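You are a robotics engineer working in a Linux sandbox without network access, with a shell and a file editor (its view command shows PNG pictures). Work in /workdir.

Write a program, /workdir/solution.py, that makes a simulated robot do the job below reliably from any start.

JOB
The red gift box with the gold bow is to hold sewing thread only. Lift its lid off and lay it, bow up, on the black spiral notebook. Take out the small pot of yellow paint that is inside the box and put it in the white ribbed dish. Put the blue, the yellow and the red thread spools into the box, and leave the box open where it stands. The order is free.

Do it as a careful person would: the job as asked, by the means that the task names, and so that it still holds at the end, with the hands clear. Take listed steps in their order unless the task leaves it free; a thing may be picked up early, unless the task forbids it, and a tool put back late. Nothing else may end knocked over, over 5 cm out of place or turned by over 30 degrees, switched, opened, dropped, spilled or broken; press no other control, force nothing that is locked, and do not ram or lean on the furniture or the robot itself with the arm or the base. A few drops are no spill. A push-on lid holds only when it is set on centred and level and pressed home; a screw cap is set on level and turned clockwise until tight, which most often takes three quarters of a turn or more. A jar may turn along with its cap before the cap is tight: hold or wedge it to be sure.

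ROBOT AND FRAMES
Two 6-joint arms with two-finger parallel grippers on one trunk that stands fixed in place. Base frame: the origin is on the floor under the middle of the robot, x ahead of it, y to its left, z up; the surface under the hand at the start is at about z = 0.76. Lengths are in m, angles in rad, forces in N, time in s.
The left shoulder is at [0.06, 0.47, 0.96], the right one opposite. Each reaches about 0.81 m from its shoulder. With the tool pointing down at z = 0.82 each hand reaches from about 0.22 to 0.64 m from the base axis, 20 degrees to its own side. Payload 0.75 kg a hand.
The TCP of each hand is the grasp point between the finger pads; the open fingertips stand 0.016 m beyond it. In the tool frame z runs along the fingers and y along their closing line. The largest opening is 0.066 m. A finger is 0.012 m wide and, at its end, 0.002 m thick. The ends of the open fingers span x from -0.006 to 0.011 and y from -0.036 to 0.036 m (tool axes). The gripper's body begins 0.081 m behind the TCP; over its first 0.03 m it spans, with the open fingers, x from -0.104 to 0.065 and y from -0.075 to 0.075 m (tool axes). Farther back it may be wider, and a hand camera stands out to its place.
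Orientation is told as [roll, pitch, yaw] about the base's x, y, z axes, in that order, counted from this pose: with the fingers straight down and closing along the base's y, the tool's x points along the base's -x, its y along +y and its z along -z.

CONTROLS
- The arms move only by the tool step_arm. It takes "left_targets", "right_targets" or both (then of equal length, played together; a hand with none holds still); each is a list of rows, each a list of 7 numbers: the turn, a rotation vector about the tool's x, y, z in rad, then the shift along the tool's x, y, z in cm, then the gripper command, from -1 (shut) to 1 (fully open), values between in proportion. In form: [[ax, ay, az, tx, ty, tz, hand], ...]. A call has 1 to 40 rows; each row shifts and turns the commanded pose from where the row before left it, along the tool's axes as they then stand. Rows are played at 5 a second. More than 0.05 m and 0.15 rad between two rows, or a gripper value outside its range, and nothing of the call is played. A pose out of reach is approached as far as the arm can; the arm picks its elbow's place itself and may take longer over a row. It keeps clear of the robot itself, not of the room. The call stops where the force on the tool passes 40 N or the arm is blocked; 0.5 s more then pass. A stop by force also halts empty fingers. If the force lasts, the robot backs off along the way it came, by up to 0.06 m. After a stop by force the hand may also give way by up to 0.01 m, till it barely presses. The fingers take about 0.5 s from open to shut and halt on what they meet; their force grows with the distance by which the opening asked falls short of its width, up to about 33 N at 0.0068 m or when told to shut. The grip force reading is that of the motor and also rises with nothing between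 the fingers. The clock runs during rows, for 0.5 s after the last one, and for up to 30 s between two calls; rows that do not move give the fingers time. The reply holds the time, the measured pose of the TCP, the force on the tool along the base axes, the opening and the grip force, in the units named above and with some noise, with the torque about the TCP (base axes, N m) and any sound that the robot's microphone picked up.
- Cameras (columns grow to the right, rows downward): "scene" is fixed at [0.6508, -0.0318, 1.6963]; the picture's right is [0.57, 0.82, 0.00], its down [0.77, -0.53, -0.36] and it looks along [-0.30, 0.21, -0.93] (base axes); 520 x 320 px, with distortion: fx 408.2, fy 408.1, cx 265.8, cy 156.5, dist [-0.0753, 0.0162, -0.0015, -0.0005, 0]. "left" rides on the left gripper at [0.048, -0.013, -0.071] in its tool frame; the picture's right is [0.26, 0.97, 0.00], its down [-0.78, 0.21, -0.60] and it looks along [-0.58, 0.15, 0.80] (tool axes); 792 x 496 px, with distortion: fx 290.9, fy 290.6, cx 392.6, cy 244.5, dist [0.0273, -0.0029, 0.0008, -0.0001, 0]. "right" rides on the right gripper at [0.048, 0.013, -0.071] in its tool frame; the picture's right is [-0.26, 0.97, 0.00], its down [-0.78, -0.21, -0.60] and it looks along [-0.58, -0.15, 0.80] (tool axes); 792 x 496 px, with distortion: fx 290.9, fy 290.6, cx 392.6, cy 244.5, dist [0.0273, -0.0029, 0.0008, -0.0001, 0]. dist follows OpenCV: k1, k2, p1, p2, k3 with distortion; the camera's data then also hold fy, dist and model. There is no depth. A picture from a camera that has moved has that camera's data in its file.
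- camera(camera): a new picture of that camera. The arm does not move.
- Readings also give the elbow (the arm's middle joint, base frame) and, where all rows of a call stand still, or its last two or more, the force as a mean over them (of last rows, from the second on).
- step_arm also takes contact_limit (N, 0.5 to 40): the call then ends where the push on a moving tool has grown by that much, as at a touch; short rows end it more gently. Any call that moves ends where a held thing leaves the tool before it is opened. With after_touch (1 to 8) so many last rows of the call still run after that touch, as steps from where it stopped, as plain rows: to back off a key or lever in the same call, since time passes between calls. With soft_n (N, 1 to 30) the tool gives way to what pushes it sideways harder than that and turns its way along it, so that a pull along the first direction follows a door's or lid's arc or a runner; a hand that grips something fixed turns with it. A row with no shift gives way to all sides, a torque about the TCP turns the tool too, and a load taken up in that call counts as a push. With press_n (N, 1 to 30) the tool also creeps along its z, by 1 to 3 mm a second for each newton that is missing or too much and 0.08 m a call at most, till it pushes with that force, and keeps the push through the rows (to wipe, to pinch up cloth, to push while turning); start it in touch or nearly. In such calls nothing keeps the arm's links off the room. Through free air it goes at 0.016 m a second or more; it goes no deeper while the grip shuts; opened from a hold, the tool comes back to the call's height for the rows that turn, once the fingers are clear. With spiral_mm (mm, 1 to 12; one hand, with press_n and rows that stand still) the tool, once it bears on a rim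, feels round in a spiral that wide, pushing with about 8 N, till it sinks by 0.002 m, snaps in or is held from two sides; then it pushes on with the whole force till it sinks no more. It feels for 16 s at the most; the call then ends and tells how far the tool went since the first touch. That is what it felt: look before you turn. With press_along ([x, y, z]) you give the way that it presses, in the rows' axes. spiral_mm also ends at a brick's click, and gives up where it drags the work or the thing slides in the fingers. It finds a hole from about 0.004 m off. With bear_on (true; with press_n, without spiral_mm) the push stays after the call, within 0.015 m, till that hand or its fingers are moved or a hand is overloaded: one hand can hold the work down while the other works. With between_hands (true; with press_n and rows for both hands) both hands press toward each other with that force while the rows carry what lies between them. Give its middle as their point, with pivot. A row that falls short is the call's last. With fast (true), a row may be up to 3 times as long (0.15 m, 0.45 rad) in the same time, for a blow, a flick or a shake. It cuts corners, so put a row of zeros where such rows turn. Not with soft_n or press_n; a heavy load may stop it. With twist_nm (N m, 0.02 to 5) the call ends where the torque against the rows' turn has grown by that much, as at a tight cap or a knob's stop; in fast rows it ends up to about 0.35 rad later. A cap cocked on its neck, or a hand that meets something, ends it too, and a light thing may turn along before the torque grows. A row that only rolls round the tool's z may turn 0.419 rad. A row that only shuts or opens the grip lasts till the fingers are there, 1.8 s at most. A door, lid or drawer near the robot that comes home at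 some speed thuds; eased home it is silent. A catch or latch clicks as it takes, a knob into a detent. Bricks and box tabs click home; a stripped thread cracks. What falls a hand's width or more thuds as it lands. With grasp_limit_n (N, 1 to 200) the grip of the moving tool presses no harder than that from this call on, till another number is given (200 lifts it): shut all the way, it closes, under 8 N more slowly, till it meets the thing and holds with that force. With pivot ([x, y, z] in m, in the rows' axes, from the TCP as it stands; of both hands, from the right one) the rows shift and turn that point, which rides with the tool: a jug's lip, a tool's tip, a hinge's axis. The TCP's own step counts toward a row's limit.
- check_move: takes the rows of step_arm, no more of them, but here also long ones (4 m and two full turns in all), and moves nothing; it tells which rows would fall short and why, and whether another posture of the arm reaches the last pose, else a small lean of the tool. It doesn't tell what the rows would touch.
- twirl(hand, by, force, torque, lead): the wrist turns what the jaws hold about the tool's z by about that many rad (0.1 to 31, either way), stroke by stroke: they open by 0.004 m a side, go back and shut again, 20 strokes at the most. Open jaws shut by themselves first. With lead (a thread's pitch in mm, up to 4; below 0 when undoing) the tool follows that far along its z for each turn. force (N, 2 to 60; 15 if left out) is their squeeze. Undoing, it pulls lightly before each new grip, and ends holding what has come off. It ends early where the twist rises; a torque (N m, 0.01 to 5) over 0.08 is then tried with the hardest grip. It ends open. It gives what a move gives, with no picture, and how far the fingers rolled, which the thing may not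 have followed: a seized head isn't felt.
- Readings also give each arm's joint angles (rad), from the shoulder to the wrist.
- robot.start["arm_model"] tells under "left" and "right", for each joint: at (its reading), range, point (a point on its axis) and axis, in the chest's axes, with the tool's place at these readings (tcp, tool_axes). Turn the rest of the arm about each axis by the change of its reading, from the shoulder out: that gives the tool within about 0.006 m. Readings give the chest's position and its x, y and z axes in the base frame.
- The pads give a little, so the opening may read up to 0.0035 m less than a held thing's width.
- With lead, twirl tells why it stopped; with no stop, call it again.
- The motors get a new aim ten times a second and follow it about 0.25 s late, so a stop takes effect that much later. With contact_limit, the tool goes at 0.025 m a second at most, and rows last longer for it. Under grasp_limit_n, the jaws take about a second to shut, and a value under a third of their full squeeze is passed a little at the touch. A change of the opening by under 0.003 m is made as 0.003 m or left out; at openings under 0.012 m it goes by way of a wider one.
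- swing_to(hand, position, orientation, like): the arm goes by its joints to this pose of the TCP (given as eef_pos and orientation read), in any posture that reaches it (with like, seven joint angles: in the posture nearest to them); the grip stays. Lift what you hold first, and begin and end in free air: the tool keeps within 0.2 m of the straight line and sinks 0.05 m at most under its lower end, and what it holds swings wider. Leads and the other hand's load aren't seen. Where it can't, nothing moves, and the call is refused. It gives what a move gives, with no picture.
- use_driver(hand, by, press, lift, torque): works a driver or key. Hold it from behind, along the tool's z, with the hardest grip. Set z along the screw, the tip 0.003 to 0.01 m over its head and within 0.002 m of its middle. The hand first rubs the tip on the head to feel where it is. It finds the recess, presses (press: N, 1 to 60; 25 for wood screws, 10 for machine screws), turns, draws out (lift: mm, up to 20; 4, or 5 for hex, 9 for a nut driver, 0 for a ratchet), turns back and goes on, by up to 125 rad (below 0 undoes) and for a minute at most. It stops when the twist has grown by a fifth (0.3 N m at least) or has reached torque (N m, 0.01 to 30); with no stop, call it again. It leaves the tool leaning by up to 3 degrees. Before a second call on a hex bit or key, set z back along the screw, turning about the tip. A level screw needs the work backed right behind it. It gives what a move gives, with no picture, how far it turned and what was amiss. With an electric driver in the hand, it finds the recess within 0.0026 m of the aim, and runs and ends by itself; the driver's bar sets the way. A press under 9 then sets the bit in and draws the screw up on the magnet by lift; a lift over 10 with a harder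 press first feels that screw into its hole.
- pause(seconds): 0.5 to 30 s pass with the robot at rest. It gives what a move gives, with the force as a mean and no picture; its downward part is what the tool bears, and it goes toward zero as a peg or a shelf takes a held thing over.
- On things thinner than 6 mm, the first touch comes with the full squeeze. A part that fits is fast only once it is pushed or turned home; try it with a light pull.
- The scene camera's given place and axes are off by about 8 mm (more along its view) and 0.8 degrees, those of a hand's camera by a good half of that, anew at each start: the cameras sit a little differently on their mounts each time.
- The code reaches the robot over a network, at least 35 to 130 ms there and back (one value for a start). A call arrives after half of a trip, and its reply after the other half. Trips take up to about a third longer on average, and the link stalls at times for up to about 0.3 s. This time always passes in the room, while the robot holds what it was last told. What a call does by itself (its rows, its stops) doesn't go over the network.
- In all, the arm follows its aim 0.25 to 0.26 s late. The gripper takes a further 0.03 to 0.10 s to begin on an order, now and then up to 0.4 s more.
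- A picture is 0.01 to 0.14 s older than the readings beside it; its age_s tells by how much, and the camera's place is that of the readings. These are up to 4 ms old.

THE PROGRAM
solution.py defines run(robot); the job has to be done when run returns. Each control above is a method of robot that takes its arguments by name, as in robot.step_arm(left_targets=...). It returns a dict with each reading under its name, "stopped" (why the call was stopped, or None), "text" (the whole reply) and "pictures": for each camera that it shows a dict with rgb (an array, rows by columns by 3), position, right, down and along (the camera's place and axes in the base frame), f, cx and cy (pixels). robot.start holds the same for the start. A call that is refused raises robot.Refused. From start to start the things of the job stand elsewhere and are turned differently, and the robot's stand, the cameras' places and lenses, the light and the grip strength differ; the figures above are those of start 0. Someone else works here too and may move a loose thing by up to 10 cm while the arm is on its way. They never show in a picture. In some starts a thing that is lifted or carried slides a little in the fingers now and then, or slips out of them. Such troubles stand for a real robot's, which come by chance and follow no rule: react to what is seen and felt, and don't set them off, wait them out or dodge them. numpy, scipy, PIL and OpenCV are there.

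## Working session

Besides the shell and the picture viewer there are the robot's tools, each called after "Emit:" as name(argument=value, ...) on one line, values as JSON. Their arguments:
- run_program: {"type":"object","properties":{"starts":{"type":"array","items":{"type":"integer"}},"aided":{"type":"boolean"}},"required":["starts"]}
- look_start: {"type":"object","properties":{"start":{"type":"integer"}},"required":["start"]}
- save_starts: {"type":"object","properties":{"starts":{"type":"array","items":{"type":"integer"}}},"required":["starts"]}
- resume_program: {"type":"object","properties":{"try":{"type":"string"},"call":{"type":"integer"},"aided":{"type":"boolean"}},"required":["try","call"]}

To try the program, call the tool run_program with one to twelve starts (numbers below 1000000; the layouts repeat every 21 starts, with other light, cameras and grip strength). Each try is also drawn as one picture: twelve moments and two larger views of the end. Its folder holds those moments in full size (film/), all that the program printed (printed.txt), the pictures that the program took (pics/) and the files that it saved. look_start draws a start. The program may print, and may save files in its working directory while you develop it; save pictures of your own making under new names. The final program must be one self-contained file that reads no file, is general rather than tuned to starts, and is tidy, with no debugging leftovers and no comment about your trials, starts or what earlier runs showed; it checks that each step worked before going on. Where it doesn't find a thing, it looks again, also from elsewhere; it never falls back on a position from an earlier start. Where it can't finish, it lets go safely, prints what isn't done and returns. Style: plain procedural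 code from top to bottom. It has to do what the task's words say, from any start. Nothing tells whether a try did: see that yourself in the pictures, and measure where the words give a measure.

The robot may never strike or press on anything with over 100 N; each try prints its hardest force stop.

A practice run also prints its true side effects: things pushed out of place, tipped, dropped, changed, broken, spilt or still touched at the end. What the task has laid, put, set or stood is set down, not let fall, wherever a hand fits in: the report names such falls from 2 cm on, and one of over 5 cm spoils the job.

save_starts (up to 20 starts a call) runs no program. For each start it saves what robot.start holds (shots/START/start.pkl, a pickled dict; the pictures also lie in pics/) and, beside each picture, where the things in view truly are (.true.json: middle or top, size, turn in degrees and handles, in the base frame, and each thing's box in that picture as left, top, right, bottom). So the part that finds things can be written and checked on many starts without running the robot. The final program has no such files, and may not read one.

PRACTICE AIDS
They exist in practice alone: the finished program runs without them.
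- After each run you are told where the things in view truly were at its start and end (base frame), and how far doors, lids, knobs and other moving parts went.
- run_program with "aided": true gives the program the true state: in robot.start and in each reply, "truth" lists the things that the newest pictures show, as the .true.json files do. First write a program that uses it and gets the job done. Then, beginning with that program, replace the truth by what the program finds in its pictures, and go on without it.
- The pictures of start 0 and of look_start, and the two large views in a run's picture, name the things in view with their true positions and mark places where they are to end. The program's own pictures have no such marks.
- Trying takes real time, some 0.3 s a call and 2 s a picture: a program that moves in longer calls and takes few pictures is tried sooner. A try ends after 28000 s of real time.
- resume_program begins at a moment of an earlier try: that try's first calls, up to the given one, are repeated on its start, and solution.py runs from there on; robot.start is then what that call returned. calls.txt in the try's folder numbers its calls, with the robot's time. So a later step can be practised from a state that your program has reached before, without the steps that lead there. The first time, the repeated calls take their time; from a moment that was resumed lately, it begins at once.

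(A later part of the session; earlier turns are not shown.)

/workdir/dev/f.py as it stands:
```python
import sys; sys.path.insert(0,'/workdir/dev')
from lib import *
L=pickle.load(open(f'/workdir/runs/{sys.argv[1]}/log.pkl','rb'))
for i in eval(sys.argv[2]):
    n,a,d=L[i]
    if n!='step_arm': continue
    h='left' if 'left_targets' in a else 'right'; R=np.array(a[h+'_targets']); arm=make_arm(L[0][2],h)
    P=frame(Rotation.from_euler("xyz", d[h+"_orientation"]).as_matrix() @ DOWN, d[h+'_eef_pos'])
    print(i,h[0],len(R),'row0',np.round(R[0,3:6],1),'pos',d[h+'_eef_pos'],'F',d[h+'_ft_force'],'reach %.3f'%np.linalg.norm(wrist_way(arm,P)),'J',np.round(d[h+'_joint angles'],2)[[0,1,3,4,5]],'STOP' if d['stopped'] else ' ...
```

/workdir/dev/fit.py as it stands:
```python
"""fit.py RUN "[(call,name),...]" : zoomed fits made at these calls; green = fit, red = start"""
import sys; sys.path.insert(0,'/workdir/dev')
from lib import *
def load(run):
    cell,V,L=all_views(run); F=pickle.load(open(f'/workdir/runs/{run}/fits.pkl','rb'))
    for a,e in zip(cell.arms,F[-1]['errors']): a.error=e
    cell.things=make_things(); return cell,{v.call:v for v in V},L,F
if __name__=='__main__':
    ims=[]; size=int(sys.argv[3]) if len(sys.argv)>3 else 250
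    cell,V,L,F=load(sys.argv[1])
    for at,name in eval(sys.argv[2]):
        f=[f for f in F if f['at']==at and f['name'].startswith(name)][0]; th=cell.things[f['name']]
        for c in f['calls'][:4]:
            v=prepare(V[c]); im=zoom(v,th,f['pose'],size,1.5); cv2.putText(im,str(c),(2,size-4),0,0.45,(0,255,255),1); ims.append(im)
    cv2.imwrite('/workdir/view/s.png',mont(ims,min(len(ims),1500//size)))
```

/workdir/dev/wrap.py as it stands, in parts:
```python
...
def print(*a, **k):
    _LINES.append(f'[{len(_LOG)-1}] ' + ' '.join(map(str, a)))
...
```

Emit:
run_program(starts=[1,2,3,4,5,6,7,8,10,11], aided=true)

```text
start 1: the program ran to its end; ended at 761 s after 495 calls; force stops 0; side effects: none; picture: runs/012_start1/film.png
truly, at the start (base frame, m): box lid middle [0.55, 0.15, 0.857], turned -90.0 degrees; sketchbook middle [0.421, 0.377, 0.766], turned -113.0 degrees; bead dish top [0.6, 0.01, 0.768], turned -90.0 degrees; thread spool middle [0.45, -0.084, 0.781], turned 9.0 degrees; thread spool middle [0.504, -0.118, 0.781], turned 70.0 degrees; thread spool middle [0.321, -0.045, 0.781], turned -13.0 degrees; spare gift box middle [0.55, 0.15, 0.808], turned -90.0 degrees; moss bag middle [0.389, -0.2, 0.77]; silicone finger cap middle [0.598, 0.457, 0.767], turned 161.0 degrees; bead dish middle [0.6, 0.01, 0.783], turned -90.0 degrees; silicone finger cap middle [0.65, 0.473, 0.767], turned -137.0 degrees; display base middle [0.6, -0.085, 0.766], turned -90.0 degrees
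truly, at the end (base frame, m): box lid middle [0.422, 0.376, 0.799], turned -23.0 degrees; sketchbook middle [0.421, 0.377, 0.766], turned -113.0 degrees; bead dish top [0.6, 0.01, 0.768], turned -90.0 degrees; thread spool middle [0.534, 0.152, 0.785], turned 118.0 degrees; spare box top [0.549, 0.151, 0.764], turned -90.0 degrees; thread spool middle [0.592, 0.15, 0.785], turned 150.0 degrees; thread spool middle [0.548, 0.119, 0.785], turned -44.0 degrees; moss bag middle [0.389, -0.2, 0.77]; silicone finger cap middle [0.598, 0.457, 0.767], turned 161.0 degrees
truly, parts that move: glue gun trigger turns from 0 (shut) to 17 (open) degrees: -0 at the start, -0 to -0 on the way, -0 at the end; doll head turns from 0 (shut) to 90 (open) degrees: 0 at the start, 0 to 0 on the way, 0 at the end; doll right arm turns from 0 (shut) to 60 (open) degrees: -0 at the start, -0 to -0 on the way, -0 at the end; loaded glue stick slides from 0 (shut) to 110 (open) mm: 0 at the start, 0 to 0 on the way, 0 at the end; glue gun switch slides from 0 (shut) to 8 (open) mm: 8 at the start, 8 to 8 on the way, 8 at the end

start 2: the program ran to its end; ended at 627 s after 408 calls; force stops 0; side effects: none; picture: runs/012_start2/film.png
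truly, at the start (base frame, m): box lid middle [0.5, 0.1, 0.857], turned -90.0 degrees; sketchbook middle [0.364, 0.314, 0.766], turned -10.0 degrees; bead dish top [0.55, -0.04, 0.768], turned -90.0 degrees; thread spool middle [0.456, -0.065, 0.781], turned -104.0 degrees; thread spool middle [0.427, -0.12, 0.781], turned 80.0 degrees; thread spool middle [0.387, -0.059, 0.781], turned 44.0 degrees; spare gift box middle [0.5, 0.1, 0.808], turned -90.0 degrees; moss bag middle [0.339, -0.25, 0.77]; bead dish middle [0.55, -0.04, 0.783], turned -90.0 degrees; display base middle [0.55, -0.135, 0.766], turned -90.0 degrees; silicone finger cap middle [0.548, 0.407, 0.767], turned 161.0 degrees
truly, at the end (base frame, m): box lid middle [0.365, 0.321, 0.799], turned -12.0 degrees; sketchbook middle [0.364, 0.314, 0.766], turned -10.0 degrees; yellow paint pot middle [0.55, -0.042, 0.789], turned -163.0 degrees; bead dish top [0.55, -0.04, 0.768], turned -90.0 degrees; thread spool middle [0.501, 0.124, 0.785], turned -122.0 degrees; spare box top [0.501, 0.1, 0.764], turned -91.0 degrees; thread spool middle [0.54, 0.098, 0.785], turned 153.0 degrees; thread spool middle [0.503, 0.067, 0.785], turned 3.0 degrees; moss bag middle [0.339, -0.25, 0.77]; silicone finger cap middle [0.548, 0.407, 0.767], turned 161.0 degrees; silicone finger cap middle [0.6, 0.423, 0.767], turned -137.0 degrees; paint rag middle [0.608, -0.367, 0.761], its own corners [[0.498, -0.274, 0.761], [0.513, -0.471, 0.761], [0.711, -0.457, 0.761], [0.696, -0.26, 0.761]], 100% lying open
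truly, parts that move: doll head turns from 0 (shut) to 90 (open) degrees: 0 at the start, 0 to 0 on the way, 0 at the end; glue gun trigger turns from 0 (shut) to 17 (open) degrees: -0 at the start, -0 to -0 on the way, -0 at the end; glue gun switch slides from 0 (shut) to 8 (open) mm: 8 at the start, 8 to 8 on the way, 8 at the end; glue gun stand turns from 70 (shut) to 0 (open) degrees: 0 at the start, 0 to 0 on the way, 0 at the end; doll right arm turns from 0 (shut) to 60 (open) degrees: -0 at the start, -0 to -0 on the way, -0 at the end; loaded glue stick slides from 0 (shut) to 110 (open) mm: 0 at the start, 0 to 0 on the way, 0 at the end

start 3: the program ran to its end; ended at 648 s after 408 calls; force stops 1, the hardest at 40 N; side effects: none; picture: runs/012_start3/film.png
truly, at the start (base frame, m): box lid middle [0.55, 0.1, 0.857], turned -90.0 degrees; sketchbook middle [0.451, 0.364, 0.766], turned -167.0 degrees; bead dish top [0.6, -0.04, 0.768], turned -90.0 degrees; thread spool middle [0.505, -0.007, 0.781], turned -119.0 degrees; thread spool middle [0.479, -0.118, 0.781], turned 120.0 degrees; thread spool middle [0.394, 0.062, 0.781], turned 89.0 degrees; moss bag middle [0.389, -0.25, 0.77]; spare gift box middle [0.55, 0.1, 0.808], turned -90.0 degrees; display base middle [0.6, -0.135, 0.766], turned -90.0 degrees; bead dish middle [0.6, -0.04, 0.783], turned -90.0 degrees; silicone finger cap middle [0.598, 0.408, 0.767], turned 161.0 degrees
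truly, at the end (base frame, m): box lid middle [0.445, 0.364, 0.799], turned 11.0 degrees; sketchbook middle [0.451, 0.364, 0.766], turned -167.0 degrees; yellow paint pot middle [0.603, -0.038, 0.789], turned -152.0 degrees; bead dish top [0.6, -0.04, 0.768], turned -90.0 degrees; thread spool middle [0.528, 0.101, 0.785], turned -51.0 degrees; spare box top [0.552, 0.099, 0.764], turned -91.0 degrees; thread spool middle [0.558, 0.106, 0.785], turned -168.0 degrees; thread spool middle [0.588, 0.099, 0.785], turned 138.0 degrees; moss bag middle [0.389, -0.25, 0.77]; silicone finger cap middle [0.598, 0.408, 0.767], turned 161.0 degrees
truly, parts that move: glue gun trigger turns from 0 (shut) to 17 (open) degrees: -0 at the start, -0 to -0 on the way, -0 at the end; loaded glue stick slides from 0 (shut) to 110 (open) mm: 0 at the start, 0 to 0 on the way, 0 at the end; doll head turns from 0 (shut) to 90 (open) degrees: 0 at the start, 0 to 0 on the way, 0 at the end; glue gun stand turns from 70 (shut) to 0 (open) degrees: 0 at the start, 0 to 0 on the way, 0 at the end; glue gun switch slides from 0 (shut) to 8 (open) mm: 8 at the start, 8 to 8 on the way, 8 at the end

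start 4: the program ran to its end; ended at 553 s after 364 calls; force stops 0; side effects: none; picture: runs/012_start4/film.png
truly, at the start (base frame, m): box lid middle [0.5, 0.1, 0.857], turned -90.0 degrees; sketchbook middle [0.381, 0.264, 0.766], turned -90.0 degrees; bead dish top [0.55, -0.04, 0.768], turned -90.0 degrees; thread spool middle [0.372, 0.055, 0.781], turned -142.0 degrees; thread spool middle [0.363, -0.151, 0.781], turned 92.0 degrees; thread spool middle [0.342, -0.008, 0.781], turned 91.0 degrees; moss bag middle [0.339, -0.25, 0.77]; spare gift box middle [0.5, 0.1, 0.808], turned -90.0 degrees; bead dish middle [0.55, -0.04, 0.783], turned -90.0 degrees; display base middle [0.55, -0.135, 0.766], turned -90.0 degrees; silicone finger cap middle [0.548, 0.407, 0.767], turned 161.0 degrees
truly, at the end (base frame, m): box lid middle [0.381, 0.264, 0.799], turned -1.0 degrees; sketchbook middle [0.381, 0.264, 0.766], turned -90.0 degrees; yellow paint pot middle [0.55, -0.04, 0.789], turned -133.0 degrees; bead dish top [0.55, -0.04, 0.768], turned -90.0 degrees; thread spool middle [0.498, 0.107, 0.785], turned 141.0 degrees; spare box top [0.499, 0.1, 0.764], turned -91.0 degrees; thread spool middle [0.529, 0.1, 0.785], turned 171.0 degrees; thread spool middle [0.5, 0.065, 0.785], turned 60.0 degrees; moss bag middle [0.339, -0.25, 0.77]; silicone finger cap middle [0.548, 0.407, 0.767], turned 161.0 degrees; silicone finger cap middle [0.6, 0.423, 0.767], turned -137.0 degrees; spare gift box middle [0.499, 0.1, 0.808], turned -91.0 degrees
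truly, parts that move: doll head turns from 0 (shut) to 90 (open) degrees: 0 at the start, 0 to 0 on the way, 0 at the end; doll right arm turns from 0 (shut) to 60 (open) degrees: -0 at the start, -0 to -0 on the way, -0 at the end; glue gun trigger turns from 0 (shut) to 17 (open) degrees: -0 at the start, -0 to -0 on the way, -0 at the end; glue gun switch slides from 0 (shut) to 8 (open) mm: 8 at the start, 8 to 8 on the way, 8 at the end; glue gun stand turns from 70 (shut) to 0 (open) degrees: 0 at the start, 0 to 0 on the way, 0 at the end

start 5: the program ran to its end; ended at 496 s after 320 calls; force stops 0; side effects: none; picture: runs/012_start5/film.png
truly, at the start (base frame, m): box lid middle [0.5, 0.1, 0.857], turned -90.0 degrees; sketchbook middle [0.365, 0.274, 0.766], turned 90.0 degrees; bead dish top [0.55, -0.04, 0.768], turned -90.0 degrees; thread spool middle [0.424, -0.069, 0.781], turned 79.0 degrees; thread spool middle [0.328, -0.124, 0.781], turned 29.0 degrees; thread spool middle [0.294, 0.044, 0.781], turned 129.0 degrees; moss bag middle [0.339, -0.25, 0.77]; bead dish middle [0.55, -0.04, 0.783], turned -90.0 degrees; display base middle [0.55, -0.135, 0.766], turned -90.0 degrees; spare gift box middle [0.5, 0.1, 0.808], turned -90.0 degrees
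truly, at the end (base frame, m): box lid middle [0.365, 0.273, 0.799], turned 0.0 degrees; sketchbook middle [0.365, 0.274, 0.766], turned 91.0 degrees; yellow paint pot middle [0.548, -0.041, 0.789], turned -124.0 degrees; bead dish top [0.55, -0.04, 0.768], turned -90.0 degrees; thread spool middle [0.54, 0.1, 0.785], turned 144.0 degrees; spare box top [0.5, 0.1, 0.764], turned -90.0 degrees; thread spool middle [0.499, 0.06, 0.785], turned 4.0 degrees; thread spool middle [0.509, 0.129, 0.785], turned 99.0 degrees; moss bag middle [0.339, -0.25, 0.77]; silicone finger cap middle [0.548, 0.408, 0.767], turned 161.0 degrees; silicone finger cap middle [0.6, 0.423, 0.767], turned -137.0 degrees; paint rag middle [0.608, -0.367, 0.761], its own corners [[0.498, -0.274, 0.761], [0.513, -0.471, 0.761], [0.711, -0.457, 0.761], [0.696, -0.26, 0.761]], 100% lying open; spare gift box middle [0.5, 0.1, 0.808], turned -90.0 degrees
truly, parts that move: doll head turns from 0 (shut) to 90 (open) degrees: 0 at the start, 0 to 0 on the way, 0 at the end; glue gun trigger turns from 0 (shut) to 17 (open) degrees: -0 at the start, -0 to -0 on the way, -0 at the end; glue gun switch slides from 0 (shut) to 8 (open) mm: 8 at the start, 8 to 8 on the way, 8 at the end; loaded glue stick slides from 0 (shut) to 110 (open) mm: 0 at the start, 0 to 0 on the way, 0 at the end

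start 6: the program ran to its end; ended at 503 s after 321 calls; force stops 0; side effects: none; picture: runs/012_start6/film.png
truly, at the start (base frame, m): box lid middle [0.5, 0.15, 0.857], turned -90.0 degrees; sketchbook middle [0.435, 0.326, 0.766], turned -96.0 degrees; bead dish top [0.55, 0.01, 0.768], turned -90.0 degrees; thread spool middle [0.349, -0.001, 0.781], turned 18.0 degrees; thread spool middle [0.408, -0.003, 0.781], turned 84.0 degrees; thread spool middle [0.394, 0.078, 0.781], turned 20.0 degrees; spare gift box middle [0.5, 0.15, 0.808], turned -90.0 degrees; moss bag middle [0.339, -0.2, 0.77]; bead dish middle [0.55, 0.01, 0.783], turned -90.0 degrees; display base middle [0.55, -0.085, 0.766], turned -90.0 degrees; silicone finger cap middle [0.548, 0.458, 0.767], turned 161.0 degrees; silicone finger cap middle [0.6, 0.473, 0.767], turned -137.0 degrees
truly, at the end (base frame, m): box lid middle [0.438, 0.325, 0.799], turned -7.0 degrees; sketchbook middle [0.435, 0.326, 0.766], turned -95.0 degrees; yellow paint pot middle [0.549, 0.009, 0.789], turned -149.0 degrees; bead dish top [0.55, 0.01, 0.768], turned -90.0 degrees; thread spool middle [0.526, 0.151, 0.785], turned 52.0 degrees; spare box top [0.5, 0.15, 0.764], turned -90.0 degrees; thread spool middle [0.501, 0.117, 0.785], turned 48.0 degrees; thread spool middle [0.511, 0.183, 0.785], turned -81.0 degrees; moss bag middle [0.339, -0.2, 0.77]; silicone finger cap middle [0.548, 0.458, 0.767], turned 161.0 degrees; spare gift box middle [0.5, 0.15, 0.808], turned -90.0 degrees; silicone finger cap middle [0.6, 0.473, 0.767], turned -137.0 degrees
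truly, parts that move: doll head turns from 0 (shut) to 90 (open) degrees: 0 at the start, 0 to 0 on the way, 0 at the end; glue gun trigger turns from 0 (shut) to 17 (open) degrees: -0 at the start, -0 to -0 on the way, -0 at the end; doll right arm turns from 0 (shut) to 60 (open) degrees: -0 at the start, -0 to -0 on the way, -0 at the end

start 7: the program ran to its end; ended at 555 s after 362 calls; force stops 0; side effects: none; picture: runs/012_start7/film.png
truly, at the start (base frame, m): box lid middle [0.5, 0.15, 0.857], turned -90.0 degrees; sketchbook middle [0.5, 0.34, 0.766], turned -90.0 degrees; bead dish top [0.55, 0.01, 0.768], turned -90.0 degrees; thread spool middle [0.326, 0.048, 0.781], turned -7.0 degrees; thread spool middle [0.34, -0.093, 0.781], turned 137.0 degrees; thread spool middle [0.449, -0.064, 0.781], turned 178.0 degrees; moss bag middle [0.339, -0.2, 0.77]; spare gift box middle [0.5, 0.15, 0.808], turned -90.0 degrees; bead dish middle [0.55, 0.01, 0.783], turned -90.0 degrees; display base middle [0.55, -0.085, 0.766], turned -90.0 degrees
truly, at the end (base frame, m): box lid middle [0.503, 0.348, 0.799], turned -1.0 degrees; sketchbook middle [0.5, 0.34, 0.766], turned -90.0 degrees; yellow paint pot middle [0.55, 0.007, 0.789], turned -103.0 degrees; bead dish top [0.55, 0.01, 0.768], turned -90.0 degrees; thread spool middle [0.515, 0.15, 0.785], turned 46.0 degrees; spare box top [0.5, 0.151, 0.764], turned -90.0 degrees; thread spool middle [0.503, 0.11, 0.785], turned 111.0 degrees; thread spool middle [0.498, 0.181, 0.785], turned 163.0 degrees; moss bag middle [0.339, -0.2, 0.77]; silicone finger cap middle [0.548, 0.457, 0.767], turned 161.0 degrees; spare gift box middle [0.5, 0.151, 0.808], turned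 -90.0 degrees; silicone finger cap middle [0.6, 0.473, 0.767], turned -137.0 degrees
truly, parts that move: doll head turns from 0 (shut) to 90 (open) degrees: 0 at the start, 0 to 0 on the way, 0 at the end; glue gun trigger turns from 0 (shut) to 17 (open) degrees: -0 at the start, -0 to -0 on the way, -0 at the end; doll left arm turns from 0 (shut) to 60 (open) degrees: -0 at the start, -0 to -0 on the way, -0 at the end; loaded glue stick slides from 0 (shut) to 110 (open) mm: 0 at the start, 0 to 0 on the way, 0 at the end; glue gun stand turns from 70 (shut) to 0 (open) degrees: 0 at the start, 0 to 0 on the way, 0 at the end; glue gun switch slides from 0 (shut) to 8 (open) mm: 8 at the start, 8 to 8 on the way, 8 at the end

start 8: the program ran to its end; ended at 546 s after 361 calls; force stops 0; side effects: none; picture: runs/012_start8/film.png
truly, at the start (base frame, m): box lid middle [0.5, 0.1, 0.857], turned -90.0 degrees; sketchbook middle [0.508, 0.271, 0.766], turned 89.0 degrees; bead dish top [0.528, -0.025, 0.768], turned 90.0 degrees; thread spool middle [0.383, -0.052, 0.781], turned -65.0 degrees; thread spool middle [0.483, -0.214, 0.781], turned 178.0 degrees; thread spool middle [0.403, 0.039, 0.781], turned -103.0 degrees; moss bag middle [0.339, -0.25, 0.77]; spare gift box middle [0.5, 0.1, 0.808], turned -90.0 degrees; bead dish middle [0.528, -0.025, 0.783], turned 90.0 degrees; display base middle [0.55, -0.135, 0.766], turned -90.0 degrees
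truly, at the end (base frame, m): box lid middle [0.512, 0.273, 0.799], turned -2.0 degrees; sketchbook middle [0.508, 0.271, 0.766], turned 89.0 degrees; yellow paint pot middle [0.528, -0.024, 0.789], turned -120.0 degrees; bead dish top [0.528, -0.025, 0.768], turned 90.0 degrees; thread spool middle [0.534, 0.1, 0.785], turned -16.0 degrees; spare box top [0.501, 0.1, 0.764], turned -91.0 degrees; thread spool middle [0.483, 0.102, 0.785], turned -92.0 degrees; thread spool middle [0.51, 0.131, 0.785], turned 152.0 degrees; moss bag middle [0.339, -0.25, 0.77]; silicone finger cap middle [0.548, 0.407, 0.767], turned 161.0 degrees
truly, parts that move: doll head turns from 0 (shut) to 90 (open) degrees: 0 at the start, 0 to 0 on the way, 0 at the end; glue gun trigger turns from 0 (shut) to 17 (open) degrees: -0 at the start, -0 to -0 on the way, -0 at the end; doll left arm turns from 0 (shut) to 60 (open) degrees: -0 at the start, -0 to -0 on the way, -0 at the end; glue gun switch slides from 0 (shut) to 8 (open) mm: 8 at the start, 8 to 8 on the way, 8 at the end; glue gun stand turns from 70 (shut) to 0 (open) degrees: 0 at the start, 0 to 0 on the way, 0 at the end; doll right arm turns from 0 (shut) to 60 (open) degrees: -0 at the start, -0 to -0 on the way, -0 at the end

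start 10: the program ran to its end; ended at 574 s after 366 calls; force stops 0; side effects: none; picture: runs/012_start10/film.png
truly, at the start (base frame, m): box lid middle [0.5, 0.1, 0.857], turned -90.0 degrees; sketchbook middle [0.5, 0.29, 0.766], turned -90.0 degrees; bead dish top [0.55, -0.04, 0.768], turned -90.0 degrees; thread spool middle [0.342, -0.03, 0.781], turned 169.0 degrees; thread spool middle [0.428, -0.156, 0.781], turned -81.0 degrees; thread spool middle [0.359, 0.042, 0.781], turned 172.0 degrees; spare gift box middle [0.5, 0.1, 0.808], turned -90.0 degrees; moss bag middle [0.339, -0.25, 0.77]; silicone finger cap middle [0.548, 0.407, 0.767], turned 161.0 degrees; bead dish middle [0.55, -0.04, 0.783], turned -90.0 degrees; display base middle [0.55, -0.135, 0.766], turned -90.0 degrees; silicone finger cap middle [0.6, 0.423, 0.767], turned -137.0 degrees
truly, at the end (base frame, m): box lid middle [0.501, 0.29, 0.799], turned -2.0 degrees; sketchbook middle [0.5, 0.29, 0.766], turned -90.0 degrees; yellow paint pot middle [0.549, -0.039, 0.789], turned -132.0 degrees; bead dish top [0.55, -0.04, 0.768], turned -90.0 degrees; thread spool middle [0.515, 0.102, 0.785], turned -133.0 degrees; spare box top [0.499, 0.101, 0.764], turned -91.0 degrees; thread spool middle [0.474, 0.102, 0.785], turned -2.0 degrees; thread spool middle [0.499, 0.067, 0.785], turned 126.0 degrees; moss bag middle [0.339, -0.25, 0.77]; silicone finger cap middle [0.548, 0.407, 0.767], turned 161.0 degrees; silicone finger cap middle [0.6, 0.423, 0.767], turned -137.0 degrees
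truly, parts that move: doll head turns from 0 (shut) to 90 (open) degrees: 0 at the start, 0 to 0 on the way, 0 at the end; doll right arm turns from 0 (shut) to 60 (open) degrees: -0 at the start, -0 to -0 on the way, -0 at the end; glue gun trigger turns from 0 (shut) to 17 (open) degrees: -0 at the start, -0 to -0 on the way, -0 at the end; glue gun switch slides from 0 (shut) to 8 (open) mm: 8 at the start, 8 to 8 on the way, 8 at the end; glue gun stand turns from 70 (shut) to 0 (open) degrees: 0 at the start, 0 to 0 on the way, 0 at the end

start 11: the program ran to its end; ended at 525 s after 328 calls; force stops 0; side effects: none; picture: runs/012_start11/film.png
truly, at the start (base frame, m): box lid middle [0.5, 0.1, 0.857], turned -90.0 degrees; sketchbook middle [0.393, 0.323, 0.766], turned -102.0 degrees; bead dish top [0.55, -0.04, 0.768], turned -90.0 degrees; thread spool middle [0.333, 0.007, 0.781], turned 55.0 degrees; thread spool middle [0.374, -0.092, 0.781], turned -115.0 degrees; thread spool middle [0.25, -0.035, 0.781], turned 32.0 degrees; spare gift box middle [0.5, 0.1, 0.808], turned -90.0 degrees; moss bag middle [0.339, -0.25, 0.77]; bead dish middle [0.55, -0.04, 0.783], turned -90.0 degrees; display base middle [0.55, -0.135, 0.766], turned -90.0 degrees; silicone finger cap middle [0.548, 0.408, 0.767], turned 161.0 degrees
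truly, at the end (base frame, m): box lid middle [0.395, 0.325, 0.799], turned -12.0 degrees; sketchbook middle [0.393, 0.323, 0.766], turned -102.0 degrees; yellow paint pot middle [0.55, -0.04, 0.789], turned -162.0 degrees; bead dish top [0.55, -0.04, 0.768], turned -90.0 degrees; thread spool middle [0.501, 0.107, 0.785], turned 24.0 degrees; spare box top [0.5, 0.1, 0.764], turned -90.0 degrees; thread spool middle [0.542, 0.098, 0.785], turned -56.0 degrees; thread spool middle [0.469, 0.101, 0.785], turned 102.0 degrees; moss bag middle [0.339, -0.25, 0.77]; silicone finger cap middle [0.548, 0.408, 0.767], turned 161.0 degrees; silicone finger cap middle [0.6, 0.423, 0.767], turned -137.0 degrees; paint rag middle [0.608, -0.367, 0.761], its own corners [[0.498, -0.274, 0.761], [0.513, -0.471, 0.761], [0.711, -0.457, 0.761], [0.696, -0.26, 0.761]], 100% lying open
truly, parts that move: doll head turns from 0 (shut) to 90 (open) degrees: 0 at the start, 0 to 0 on the way, 0 at the end; glue gun trigger turns from 0 (shut) to 17 (open) degrees: -0 at the start, -0 to -0 on the way, -0 at the end; glue gun switch slides from 0 (shut) to 8 (open) mm: 8 at the start, 8 to 8 on the way, 8 at the end; loaded glue stick slides from 0 (shut) to 110 (open) mm: 0 at the start, 0 to 0 on the way, 0 at the end; doll right arm turns from 0 (shut) to 60 (open) degrees: -0 at the start, -0 to -0 on the way, -0 at the end
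```

```bash
cd /workdir && cat > dev/sum.py <<'EOF'
import sys,re,pickle,numpy as np,glob,os
np.set_printoptions(suppress=True,precision=1,linewidth=200)
def vec(s): return np.array([float(x) for x in s.split()])
for run in sys.argv[1:]:
    run=os.path.basename(run); N=open(f'/workdir/runs/{run}/notes.txt').read()
    g=np.array([vec(m) for m in re.findall(r'at grasp \[(.*?)\]',N)]); p=np.array([vec(m) for m in re.findall(r'at place \[(.*?)\]',N)])
    gl=[(float(s),n) for n,s in re.findall(r'glance (.*?) \[.*sure (\S+)',N)]; se=[(float(s),n) for n,s in re.findall(r'search (.*?) \d+ \d+ \[.*sure (\S+)',N)]
    ld=[(int(c),n,vec(a),vec(b),float(s0),float(s1)) for c,n,a,b,s0,s1 in re.findall(r'\[(\d+)\]  . load (.*?) \[(.*?)\] \[(.*?)\] sure (\S+) -> (\S+)',N)]
    print(run,'legs',len(p),'| grasp xy %.1f z %.1f..%.1f'%(np.hypot(*g[:,:2].T).max(),g[:,2].min(),g[:,2].max()),'| place xy %.1f z %.1f..%.1f'%(np.hypot(*p[:,:2].T).max(),p[:,2].min(),p[:,2].max()),'| glance',min(gl),'| search',min(se))
    for c,n,a,b,s0,s1 in ld:
        if s1>max(0.42,1.4*s0) and (abs(a[2])>3 or abs(b[1])>4) or s1<0.42: print('     load',c,n,a,'rot %.0f'%b[1],s0,s1)
    for l in N.splitlines():
        if ' . ' not in l or 'stopped' in l: print('    ',l[:150])
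EOF
python dev/sum.py runs/012_*; python - <<'EOF'
import pickle
L=pickle.load(open('/workdir/runs/012_start1/log.pkl','rb'))
print([(i,t['centre'],t.get('tilt')) for i,(n,a,d) in enumerate(L) if n=='camera' for t in d['truth'] if t['name']=='yellow paint pot'][-2:])
EOF
grep plan runs/012_start1/notes.txt
```

```text
012_start1 legs 10 | grasp xy 2.6 z -3.4..1.3 | place xy 2.6 z 0.6..2.9 | glance (0.56, 'pot') | search (0.48, 'notebook')
012_start10 legs 7 | grasp xy 1.7 z -2.1..0.3 | place xy 2.0 z 0.5..3.5 | glance (0.41, 'pot') | search (0.52, 'notebook')
     load 53 lid [ 1.6 -0.  -0.5] rot 1 0.39 0.37
012_start11 legs 6 | grasp xy 1.6 z -0.9..1.2 | place xy 1.9 z 0.0..2.6 | glance (0.44, 'pot') | search (0.49, 'notebook')
012_start2 legs 8 | grasp xy 2.0 z -2.5..1.1 | place xy 1.4 z 0.9..3.1 | glance (0.55, 'pot') | search (0.58, 'notebook')
     load 52 lid [0.2 0.2 1. ] rot -1 0.43 0.39
012_start3 legs 8 | grasp xy 2.0 z -0.4..1.5 | place xy 2.5 z -0.7..2.8 | glance (0.6, 'dish') | search (0.54, 'notebook')
     load 105 pot [-0.2 -0.2  3.1] rot 3 0.46 0.41
     load 280 yellow spool [-1.3  0.6 -3.6] rot 3 0.17 0.77
     [380]  . stopped stopped in row 3 (left hand): the force on the tool passed its limit at 40 N (the readings are from after the stop); the commanded po
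012_start4 legs 7 | grasp xy 1.1 z -2.0..1.6 | place xy 3.3 z 0.5..3.5 | glance (0.43, 'pot') | search (0.5, 'notebook')
     load 104 pot [0.4 0.1 3.8] rot 4 0.39 0.32
012_start5 legs 6 | grasp xy 2.3 z -4.0..3.9 | place xy 4.3 z 1.2..14.9 | glance (0.49, 'pot') | search (0.58, 'notebook')
     load 52 lid [-0.6 -0.3  3.2] rot -2 0.27 0.5
     load 103 pot [-0.1 -0.8  6.8] rot -7 0.06 0.31
012_start6 legs 6 | grasp xy 2.0 z -2.2..1.0 | place xy 2.0 z 1.1..4.9 | glance (0.46, 'pot') | search (0.52, 'notebook')
     load 105 pot [0.3 0.4 8.9] rot 6 0.46 0.37
012_start7 legs 7 | grasp xy 2.3 z -4.1..1.4 | place xy 3.4 z 0.1..5.1 | glance (0.38, 'pot') | search (0.48, 'notebook')
     load 97 pot [-1.3  0.1  4.6] rot -9 0.26 0.48
     load 103 pot [-1.4 -0.8  9.3] rot -2 0.25 0.28
012_start8 legs 7 | grasp xy 2.4 z -0.7..1.3 | place xy 1.5 z 0.5..2.7 | glance (0.36, 'pot') | search (0.51, 'notebook')
     load 98 pot [-0.1  0.3 -0.8] rot -5 0.6 0.41
[(486, [0.603, 0.012, 0.789], 0), (488, [0.603, 0.012, 0.789], 0)]
[30]  . plan lid left home 0.004 tilt 21 hold 0.0270
[76]  . plan pot left spare 0.004 tilt 9 hold 0.0050
[121]  . plan pot right home 0.0005 tilt 51 hold 0.0125
[164]  . plan pot right home 0.0005 tilt 51 hold 0.0125
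[209]  . plan pot right home 0.0005 tilt 51 hold 0.0125
[256]  . plan blue spool right spare 0.004 tilt -0 hold 0.0040
[298]  . plan blue spool left home 0.004 tilt 3 hold 0.0040
[345]  . plan yellow spool right spare 0.004 tilt 3 hold 0.0040
[386]  . plan yellow spool left home 0.004 tilt 18 hold 0.0080
[431]  . plan red spool left home 0.004 tilt 18 hold 0.0080
```

```bash
cd /workdir && sed -n '/^\[121\]/,/^\[256\]/p' runs/012_start1/notes.txt | cut -c1-120; python dev/slide.py 012_start1 012_start5 012_start7 012_start6 | grep -v -E "spool|blue|yellow|red" | cut -c1-150; python dev/f.py 012_start3 "range(374,392)"
```

```text
[121]  . search pot 1 3 [0.3388 0.0278 0.7828] tilt 0 sure 0.64
[121]  . plan pot right home 0.0005 tilt 51 hold 0.0125
[125]  . glance pot [-1.1  1.3 -0. ] sure 0.77
[133]  . glance pot [ 0.9 -0.5 -0.1] sure 0.71
[137]  . at grasp [-1.3 -2.2 -3.4] [-0.1  0.3  0.1]
[138]  . width 0.0394
[143]  . load pot [-0.4 -0.1 -0.9] [-0.1  0.3  0.1] sure 0.41 -> 0.66 w 0.0394
[145]  . load pot [-0.1  0.   0.2] [-0.   0.1  0.1] sure 0.56 -> 0.59 w 0.0394
[152]  . at place [0.6 1.5 2.1] [ 0.2 -0.7  0. ] False
[164]  . search pot 1 3 [0.3409 0.0299 0.783 ] tilt 0 sure 0.64
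[164]  . plan pot right home 0.0005 tilt 51 hold 0.0125
[168]  . glance pot [-1.3  1.4 -0. ] sure 0.72
[177]  . glance pot [ 1.1 -0.5  0. ] sure 0.66
[182]  . at grasp [-0.5  1.  -0.8] [ 0.3  0.4 -0.2]
[183]  . width 0.0394
[188]  . load pot [ 0.1  0.2 -0.7] [ 0.1  2.9 -0.1] sure 0.35 -> 0.51 w 0.0394
[190]  . load pot [0.3 0.1 1.1] [-0.1  3.7  0. ] sure 0.51 -> 0.53 w 0.0394
[197]  . at place [0.4 0.5 1.9] [-0.1 -0.4  0.2] False
[209]  . search pot 1 3 [0.3415 0.0307 0.7824] tilt 0 sure 0.65
[209]  . plan pot right home 0.0005 tilt 51 hold 0.0125
[213]  . glance pot [-0.5  1.1  0. ] sure 0.73
[222]  . glance pot [ 0.6 -0.2  0.2] sure 0.71
[225]  . at grasp [ 0.1 -1.1 -0.3] [ 0.2 -0.3 -0. ]
[226]  . width 0.0394
[231]  . load pot [0.2 0.2 0.5] [-0.1  3.6  0.1] sure 0.44 -> 0.64 w 0.0394
[236]  . load pot [-0.2 -0.2 -0.5] [0.1 2.2 0.1] sure 0.34 -> 0.64 w 0.0394
[236]  . glance dish [ 2.1  1.8 -0.1] sure 0.58
[243]  . at place [1.2 0.6 1.6] [ 0.1 -0.3 -0. ] True
[256]  . search pot 1 3 [0.6109 0.0132 0.7914] tilt 0 sure 0.76
012_start1 [0.0062 0.0017 0.    ]
49 lid l true [14.5  0.3 32.5] assumed [13.3  1.4 34. ] fit [12.6  1.3 33.7] tilt 1->2 {'tilt': 1} 
52 lid l true [13.7  1.5 33. ] assumed [13.3  1.4 34. ] fit [13.4  1.  34.5] tilt 1->3 {'tilt': 1} 
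97 pot l true [ 5.8  1.  13.3] assumed [ 5.8  2.3 13.1] fit [ 6.2  2.2 11.6] tilt 1->0 {'tilt': 1} [ 0.  0. 20.]
103 pot l true [ 7.3  0.7 11.7] assumed [ 5.8  2.3 13.1] fit [ 6.1  2.3 23.6] tilt 0->7 {'tilt': 0} [ 0.  0. 20.]
143 pot r true [ 9.6  1.8 13.5] assumed [ 9.9  2.6 13.9] fit [ 9.   2.4 13.6] tilt 0->0 {'tilt': 0} [ 0.  0. 20.]
145 pot r true [10.   1.4 14.1] assumed [ 9.   2.4 13.6] fit [ 9.   2.4 13.9] tilt 0->0 {'tilt': 1} [ 0.  0. 20.]
188 pot r true [11.   1.3 15.6] assumed [11.8 -0.9 15.8] fit [11.4 -0.7 15.2] tilt 1->3 {'tilt': 1} [ 0.  0. 20.]
190 pot r true [12.   1.3 15.7] assumed [11.4 -0.7 15.2] fit [12.4 -0.6 15.7] tilt 0->4 {'tilt': 0} [ 0.  0. 20.]
231 pot r true [13.1  1.1 14.6] assumed [12.6  0.8 14.7] fit [13.1  1.  14.9] tilt 1->4 {'tilt': 1} [ 0.  0. 20.]
236 pot r true [13.4  0.  15.6] assumed [13.1  1.  14.9] fit [12.6  0.8 14.8] tilt 1->3 {'tilt': 2} [ 0. -1. 20.]
012_start5 [-0.0068 -0.0038  0.    ]
49 lid l true [ 6.2 -1.1 34.5] assumed [ 7.7  0.2 33.5] fit [ 7.   0.3 34.2] tilt 1->1 {'tilt': 0} 
52 lid l true [11.2 -3.5 36.3] assumed [ 7.7  0.2 33.5] fit [ 7.9 -0.1 36.7] tilt 2->4 {'tilt': 3} 
97 pot l true [ 0.3 -5.  25.3] assumed [2. 1. 9.] fit [ 2.4 -0.  14.9] tilt 0->8 {'tilt': 9} [ 1.  3. 20.]
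103 pot l true [-1.4 -4.5 24.3] assumed [2. 1. 9.] fit [ 2.2  0.2 15.7] tilt 1->7 {'tilt': 9} [ 2.  2. 19.]
141 pot r true [ 8.5 -0.8 19.2] assumed [ 7.  -0.8 20.1] fit [ 6.  -0.8 19.9] tilt 0->2 {'tilt': 0} [ 0.  0. 20.]
146 pot r true [ 8.5 -0.9 18.6] assumed [ 7.  -0.8 20.1] fit [ 6.2 -0.7 19.4] tilt 0->2 {'tilt': 0} [ 0.  0. 20.]
012_start7 [ 0.0049 -0.0051 -0.    ]
49 lid l true [ 4.3 -1.1 32.5] assumed [ 4.2  0.8 32.6] fit [ 3.8  0.7 33.1] tilt 1->1 {'tilt': 0} 
52 lid l true [ 6.6  0.4 31.8] assumed [ 4.2  0.8 32.6] fit [ 4.4  0.2 31.8] tilt 1->1 {'tilt': 1} 
97 pot l true [ 0.6 -0.3 21. ] assumed [ 1.9  2.3 11.7] fit [ 0.8  2.4 16.4] tilt 0->9 {'tilt': 4} [-1.  1. 20.]
103 pot l true [-3.1 -0.9 20.4] assumed [ 0.8  2.4 16.4] fit [-0.1  1.5 25.7] tilt 1->2 {'tilt': 4} [-1.  2. 20.]
143 pot r true [15.9 -2.9 18.9] assumed [12.5  0.5 22.6] fit [11.8  0.2 21.4] tilt 0->1 {'tilt': 0} [ 0.  0. 20.]
148 pot r true [14.5 -0.3 19.7] assumed [12.5  0.5 22.6] fit [12.1  0.2 21.3] tilt 1->1 {'tilt': 1} [ 1.  0. 20.]
012_start6 [ 0.0021 -0.0052 -0.    ]
50 lid l true [ 3.6 -0.3 31.6] assumed [ 3.   0.4 32.3] fit [ 2.4  0.6 33. ] tilt 0->0 {'tilt': 1} 
54 lid l true [ 5.2  0.8 32.9] assumed [ 3.   0.4 32.3] fit [ 2.7  0.4 31. ] tilt 1->2 {'tilt': 1} 
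99 pot l true [ 3.8  0.7 16.9] assumed [ 1.7  1.3 17.3] fit [ 0.6  1.3 11.1] tilt 0->10 {'tilt': 0} [ 0.  0. 20.]
105 pot l true [ 3.2 -0.4 18.5] assumed [ 1.7  1.3 17.3] fit [ 2.1  1.8 26.2] tilt 1->5 {'tilt': 1} [ 0.  0. 20.]
146 pot r true [13.3 -2.  20.5] assumed [ 9.9 -0.7 20.5] fit [ 9.7 -1.1 20.1] tilt 0->0 {'tilt': 0} [ 0.  0. 20.]
151 pot r true [11.3 -1.1 19.8] assumed [ 9.9 -0.7 20.5] fit [10.  -1.2 20.2] tilt 1->1 {'tilt': 1} [ 1.  0. 20.]
374 l 3 row0 [ 0.6 -0.   0.5] pos [0.5881, 0.0967, 0.826] F [-27.0, 21.9, 0.9] reach 0.586 J [ 0.69  1.04  0.71 -0.26  1.09] 
375 l 3 row0 [ 0.1 -0.3  0.7] pos [0.5883, 0.0935, 0.8118] F [-23.4, 19.1, 4.2] reach 0.586 J [ 0.69  1.06  0.7  -0.26  1.07] 
376 l 2 row0 [0.2 0.5 0.8] pos [0.59, 0.0951, 0.8048] F [-2.8, 1.8, 3.1] reach 0.587 J [ 0.69  1.08  0.7  -0.26  1.06] 
377 l 2 row0 [ 0.8 -0.2  0.6] pos [0.5886, 0.0956, 0.7997] F [6.3, -5.2, 3.4] reach 0.586 J [ 0.69  1.08  0.71 -0.27  1.05] 
378 l 3 row0 [0. 0. 0.] pos [0.5873, 0.0966, 0.796] F [-22.0, 19.0, 3.6] reach 0.586 J [ 0.69  1.08  0.71 -0.27  1.06] 
379 l 3 row0 [-0.4 -0.1 -0.8] pos [0.5845, 0.0958, 0.8005] F [-20.9, 17.8, -0.7] reach 0.587 J [ 0.69  1.08  0.69 -0.26  1.09] 
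380 l 4 row0 [-1.6  0.3 -2.5] pos [0.5872, 0.0963, 0.8168] F [-15.7, 13.1, 2.3] reach 0.587 J [ 0.69  1.05  0.7  -0.26  1.09] STOP
381 l 2 row0 [-0.2  0.  -0.3] pos [0.5875, 0.0959, 0.8172] F [-10.0, 8.5, 2.8] reach 0.586 J [ 0.69  1.05  0.7  -0.26  1.09] 
382 l 4 row0 [-0.5  0.1 -1.4] pos [0.5842, 0.0991, 0.8204] F [22.8, -17.0, -5.7] reach 0.587 J [ 0.69  1.05  0.7  -0.27  1.12] 
383 l 7 row0 [-0.7  0.1 -2. ] pos [0.5843, 0.0965, 0.9542] F [19.0, -16.1, 0.9] reach 0.584 J [ 0.7   0.82  0.73 -0.27  1.17] 
384 l 21 row0 [0.3 0.4 0.1] pos [0.5542, 0.1583, 0.9652] F [26.8, -16.4, 3.4] reach 0.571 J [0.54 0.68 0.88 0.08 1.33] 
386 l 12 row0 [-0.4 -0.4 -0. ] pos [0.5358, 0.1349, 0.9735] F [20.3, -14.4, 6.1] reach 0.574 J [ 0.62  0.68  0.85 -0.02  1.37] 
388 l 12 row0 [ 0.1 -0.5  0.5] pos [0.5167, 0.1063, 0.9609] F [6.7, -4.8, -0.8] reach 0.569 J [ 0.71  0.68  0.89 -0.1   1.32] 
390 l 21 row0 [-0.1  0.4 -0.7] pos [0.5271, 0.1513, 0.9745] F [-6.5, 2.9, -5.4] reach 0.572 J [0.57 0.67 0.86 0.07 1.44] 
```

```bash
cd /workdir && sed -n '/^\[7[0-9]\].*plan/,/^\[11[0-9]\]/p' runs/012_start5/notes.txt | cut -c1-120;  python - <<'EOF'
import pickle,re,glob,os
for r in sorted(glob.glob('/workdir/runs/01[12]_*')):
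    L=pickle.load(open(r+'/log.pkl','rb')); N=open(r+'/notes.txt').read()
    c=int(re.findall(r'\[(\d+)\]  . width',N)[1]); pl=re.findall(r'plan pot (.*)',N)[0]; g=re.findall(r'at grasp (\[.*?\])',N)[1]
    tr=[[ (t['centre'][2],t.get('tilt')) for t in L[i][2]['truth'] if t['name']=='yellow paint pot'] for i in range(c,c+8) if L[i][0]=='camera'][0][0]
    z=[L[i][2]['left_eef_pos'][2] for i in range(c,c+5)]
    print(os.path.basename(r)[2:],pl[-19:],g,[L[i][2]['left_width'] for i in range(c,c+4)],L[c][2]['left_grasp_force'],L[c+3][2]['left_grasp_force'],'slid %.0f'%(1000*(z[-1]-z[0]-(tr[0]-0.785))),'tilt',tr[1])
EOF
cat dev/show.py
```

```text
[76]  . plan pot left spare 0.004 tilt 3 hold 0.0050
[79]  . glance pot [-0.2  0.3 -0. ] sure 0.49
[86]  . glance pot [ 0.5  0.2 -0.2] sure 0.64
[91]  . at grasp [-1.2  0.1 -4. ] [-0.1  0.2  0.1]
[92]  . width 0.0392
[97]  . load pot [ 0.  -1.1  6. ] [-0.  -7.4 -0.2] sure 0.08 -> 0.42 w 0.0396
[103]  . load pot [-0.1 -0.8  6.8] [ 0.  -7.4 -0.3] sure 0.06 -> 0.31 w 0.0396
[108]  . at place [-1.2 -4.1 14.9] [-0.9 -0.6 -0.4] False
[119]  . search pot 1 3 [ 0.3371 -0.0226  0.7811] tilt 0 sure 0.72
1_start0  tilt 3 hold 0.0050 [-1.   0.8 -2.4] [0.0386, 0.0386, 0.0386, 0.0386] 32.7 32.5 slid 0 tilt 1
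1_start1  tilt 6 hold 0.0125 [-1.7  0.6 -4.8] [0.0385, 0.0385, 0.0385, 0.0385] 32.6 32.7 slid 0 tilt 2
1_start17  tilt 3 hold 0.0050 [-3.4  2.3 -5.5] [0.0393, 0.0393, 0.0391, 0.0391] 33.1 32.9 slid 18 tilt 10
1_start3 tilt 12 hold 0.0160 [ 0.4 -0.9 -2. ] [0.0386, 0.0386, 0.0386, 0.0386] 33.4 32.9 slid -0 tilt 2
1_start5  tilt 3 hold 0.0050 [-0.7  1.  -5.1] [0.0398, 0.0398, 0.0398, 0.0398] 33.0 32.8 slid -0 tilt 1
1_start9  tilt 3 hold 0.0050 [ 0.3 -0.1 -6.4] [0.0393, 0.0393, 0.0393, 0.0393] 25.0 24.5 slid -0 tilt 2
2_start1  tilt 9 hold 0.0050 [ 1.2 -1.7  0.4] [0.0385, 0.0385, 0.0385, 0.0385] 32.6 33.1 slid -0 tilt 1
2_start10  tilt 3 hold 0.0050 [-0.8  0.8 -2.1] [0.0382, 0.0382, 0.0382, 0.0382] 24.9 25.0 slid 0 tilt 0
2_start11  tilt 3 hold 0.0050 [-1.4 -0.1 -0.4] [0.038, 0.038, 0.038, 0.038] 31.0 30.5 slid 0 tilt 0
2_start2  tilt 6 hold 0.0050 [-1.1 -0.5  0.3] [0.0384, 0.0384, 0.0384, 0.0384] 31.8 32.4 slid -1 tilt 2
2_start3 tilt 15 hold 0.0090 [-0.6  0.5  1.3] [0.038, 0.038, 0.038, 0.038] 33.3 32.7 slid 0 tilt 2
2_start4  tilt 3 hold 0.0050 [0.3 0.3 1.2] [0.0372, 0.0372, 0.0372, 0.0372] 33.2 33.3 slid -0 tilt 1
2_start5  tilt 3 hold 0.0050 [-1.2  0.1 -4. ] [0.0392, 0.0392, 0.0392, 0.0396] 33.1 33.2 slid 17 tilt 9
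2_start6 tilt -0 hold 0.0090 [-1.4 -0.9  1. ] [0.0379, 0.0379, 0.0379, 0.0379] 33.1 32.5 slid -1 tilt 0
2_start7  tilt 3 hold 0.0050 [-1.7 -0.2 -0.5] [0.0381, 0.0381, 0.0384, 0.0384] 33.4 33.1 slid 10 tilt 4
2_start8  tilt 3 hold 0.0050 [ 1.3 -0.5  0.8] [0.0372, 0.0372, 0.0372, 0.0372] 33.3 32.6 slid -1 tilt 2
import sys; sys.path.insert(0,'/workdir/dev')
from lib import *
cell,V,L=all_views(sys.argv[1])
idx=eval(sys.argv[2]) if len(sys.argv)>2 else range(len(V))
sc=float(sys.argv[3]) if len(sys.argv)>3 else 0.5
ims=[]
for i in idx:
    im=cv2.resize(V[i].rgb[:,:,::-1],None,fx=sc,fy=sc,interpolation=cv2.INTER_AREA).copy()
    cv2.putText(im,f'{i} c{V[i].call} {V[i].arm.name[0]}',(4,16),0,0.5,(0,255,255),1); ims.append(im)
cv2.imwrite('/workdir/view/s.png',mont(ims,max(1,int(1600/(792*sc)))))
```

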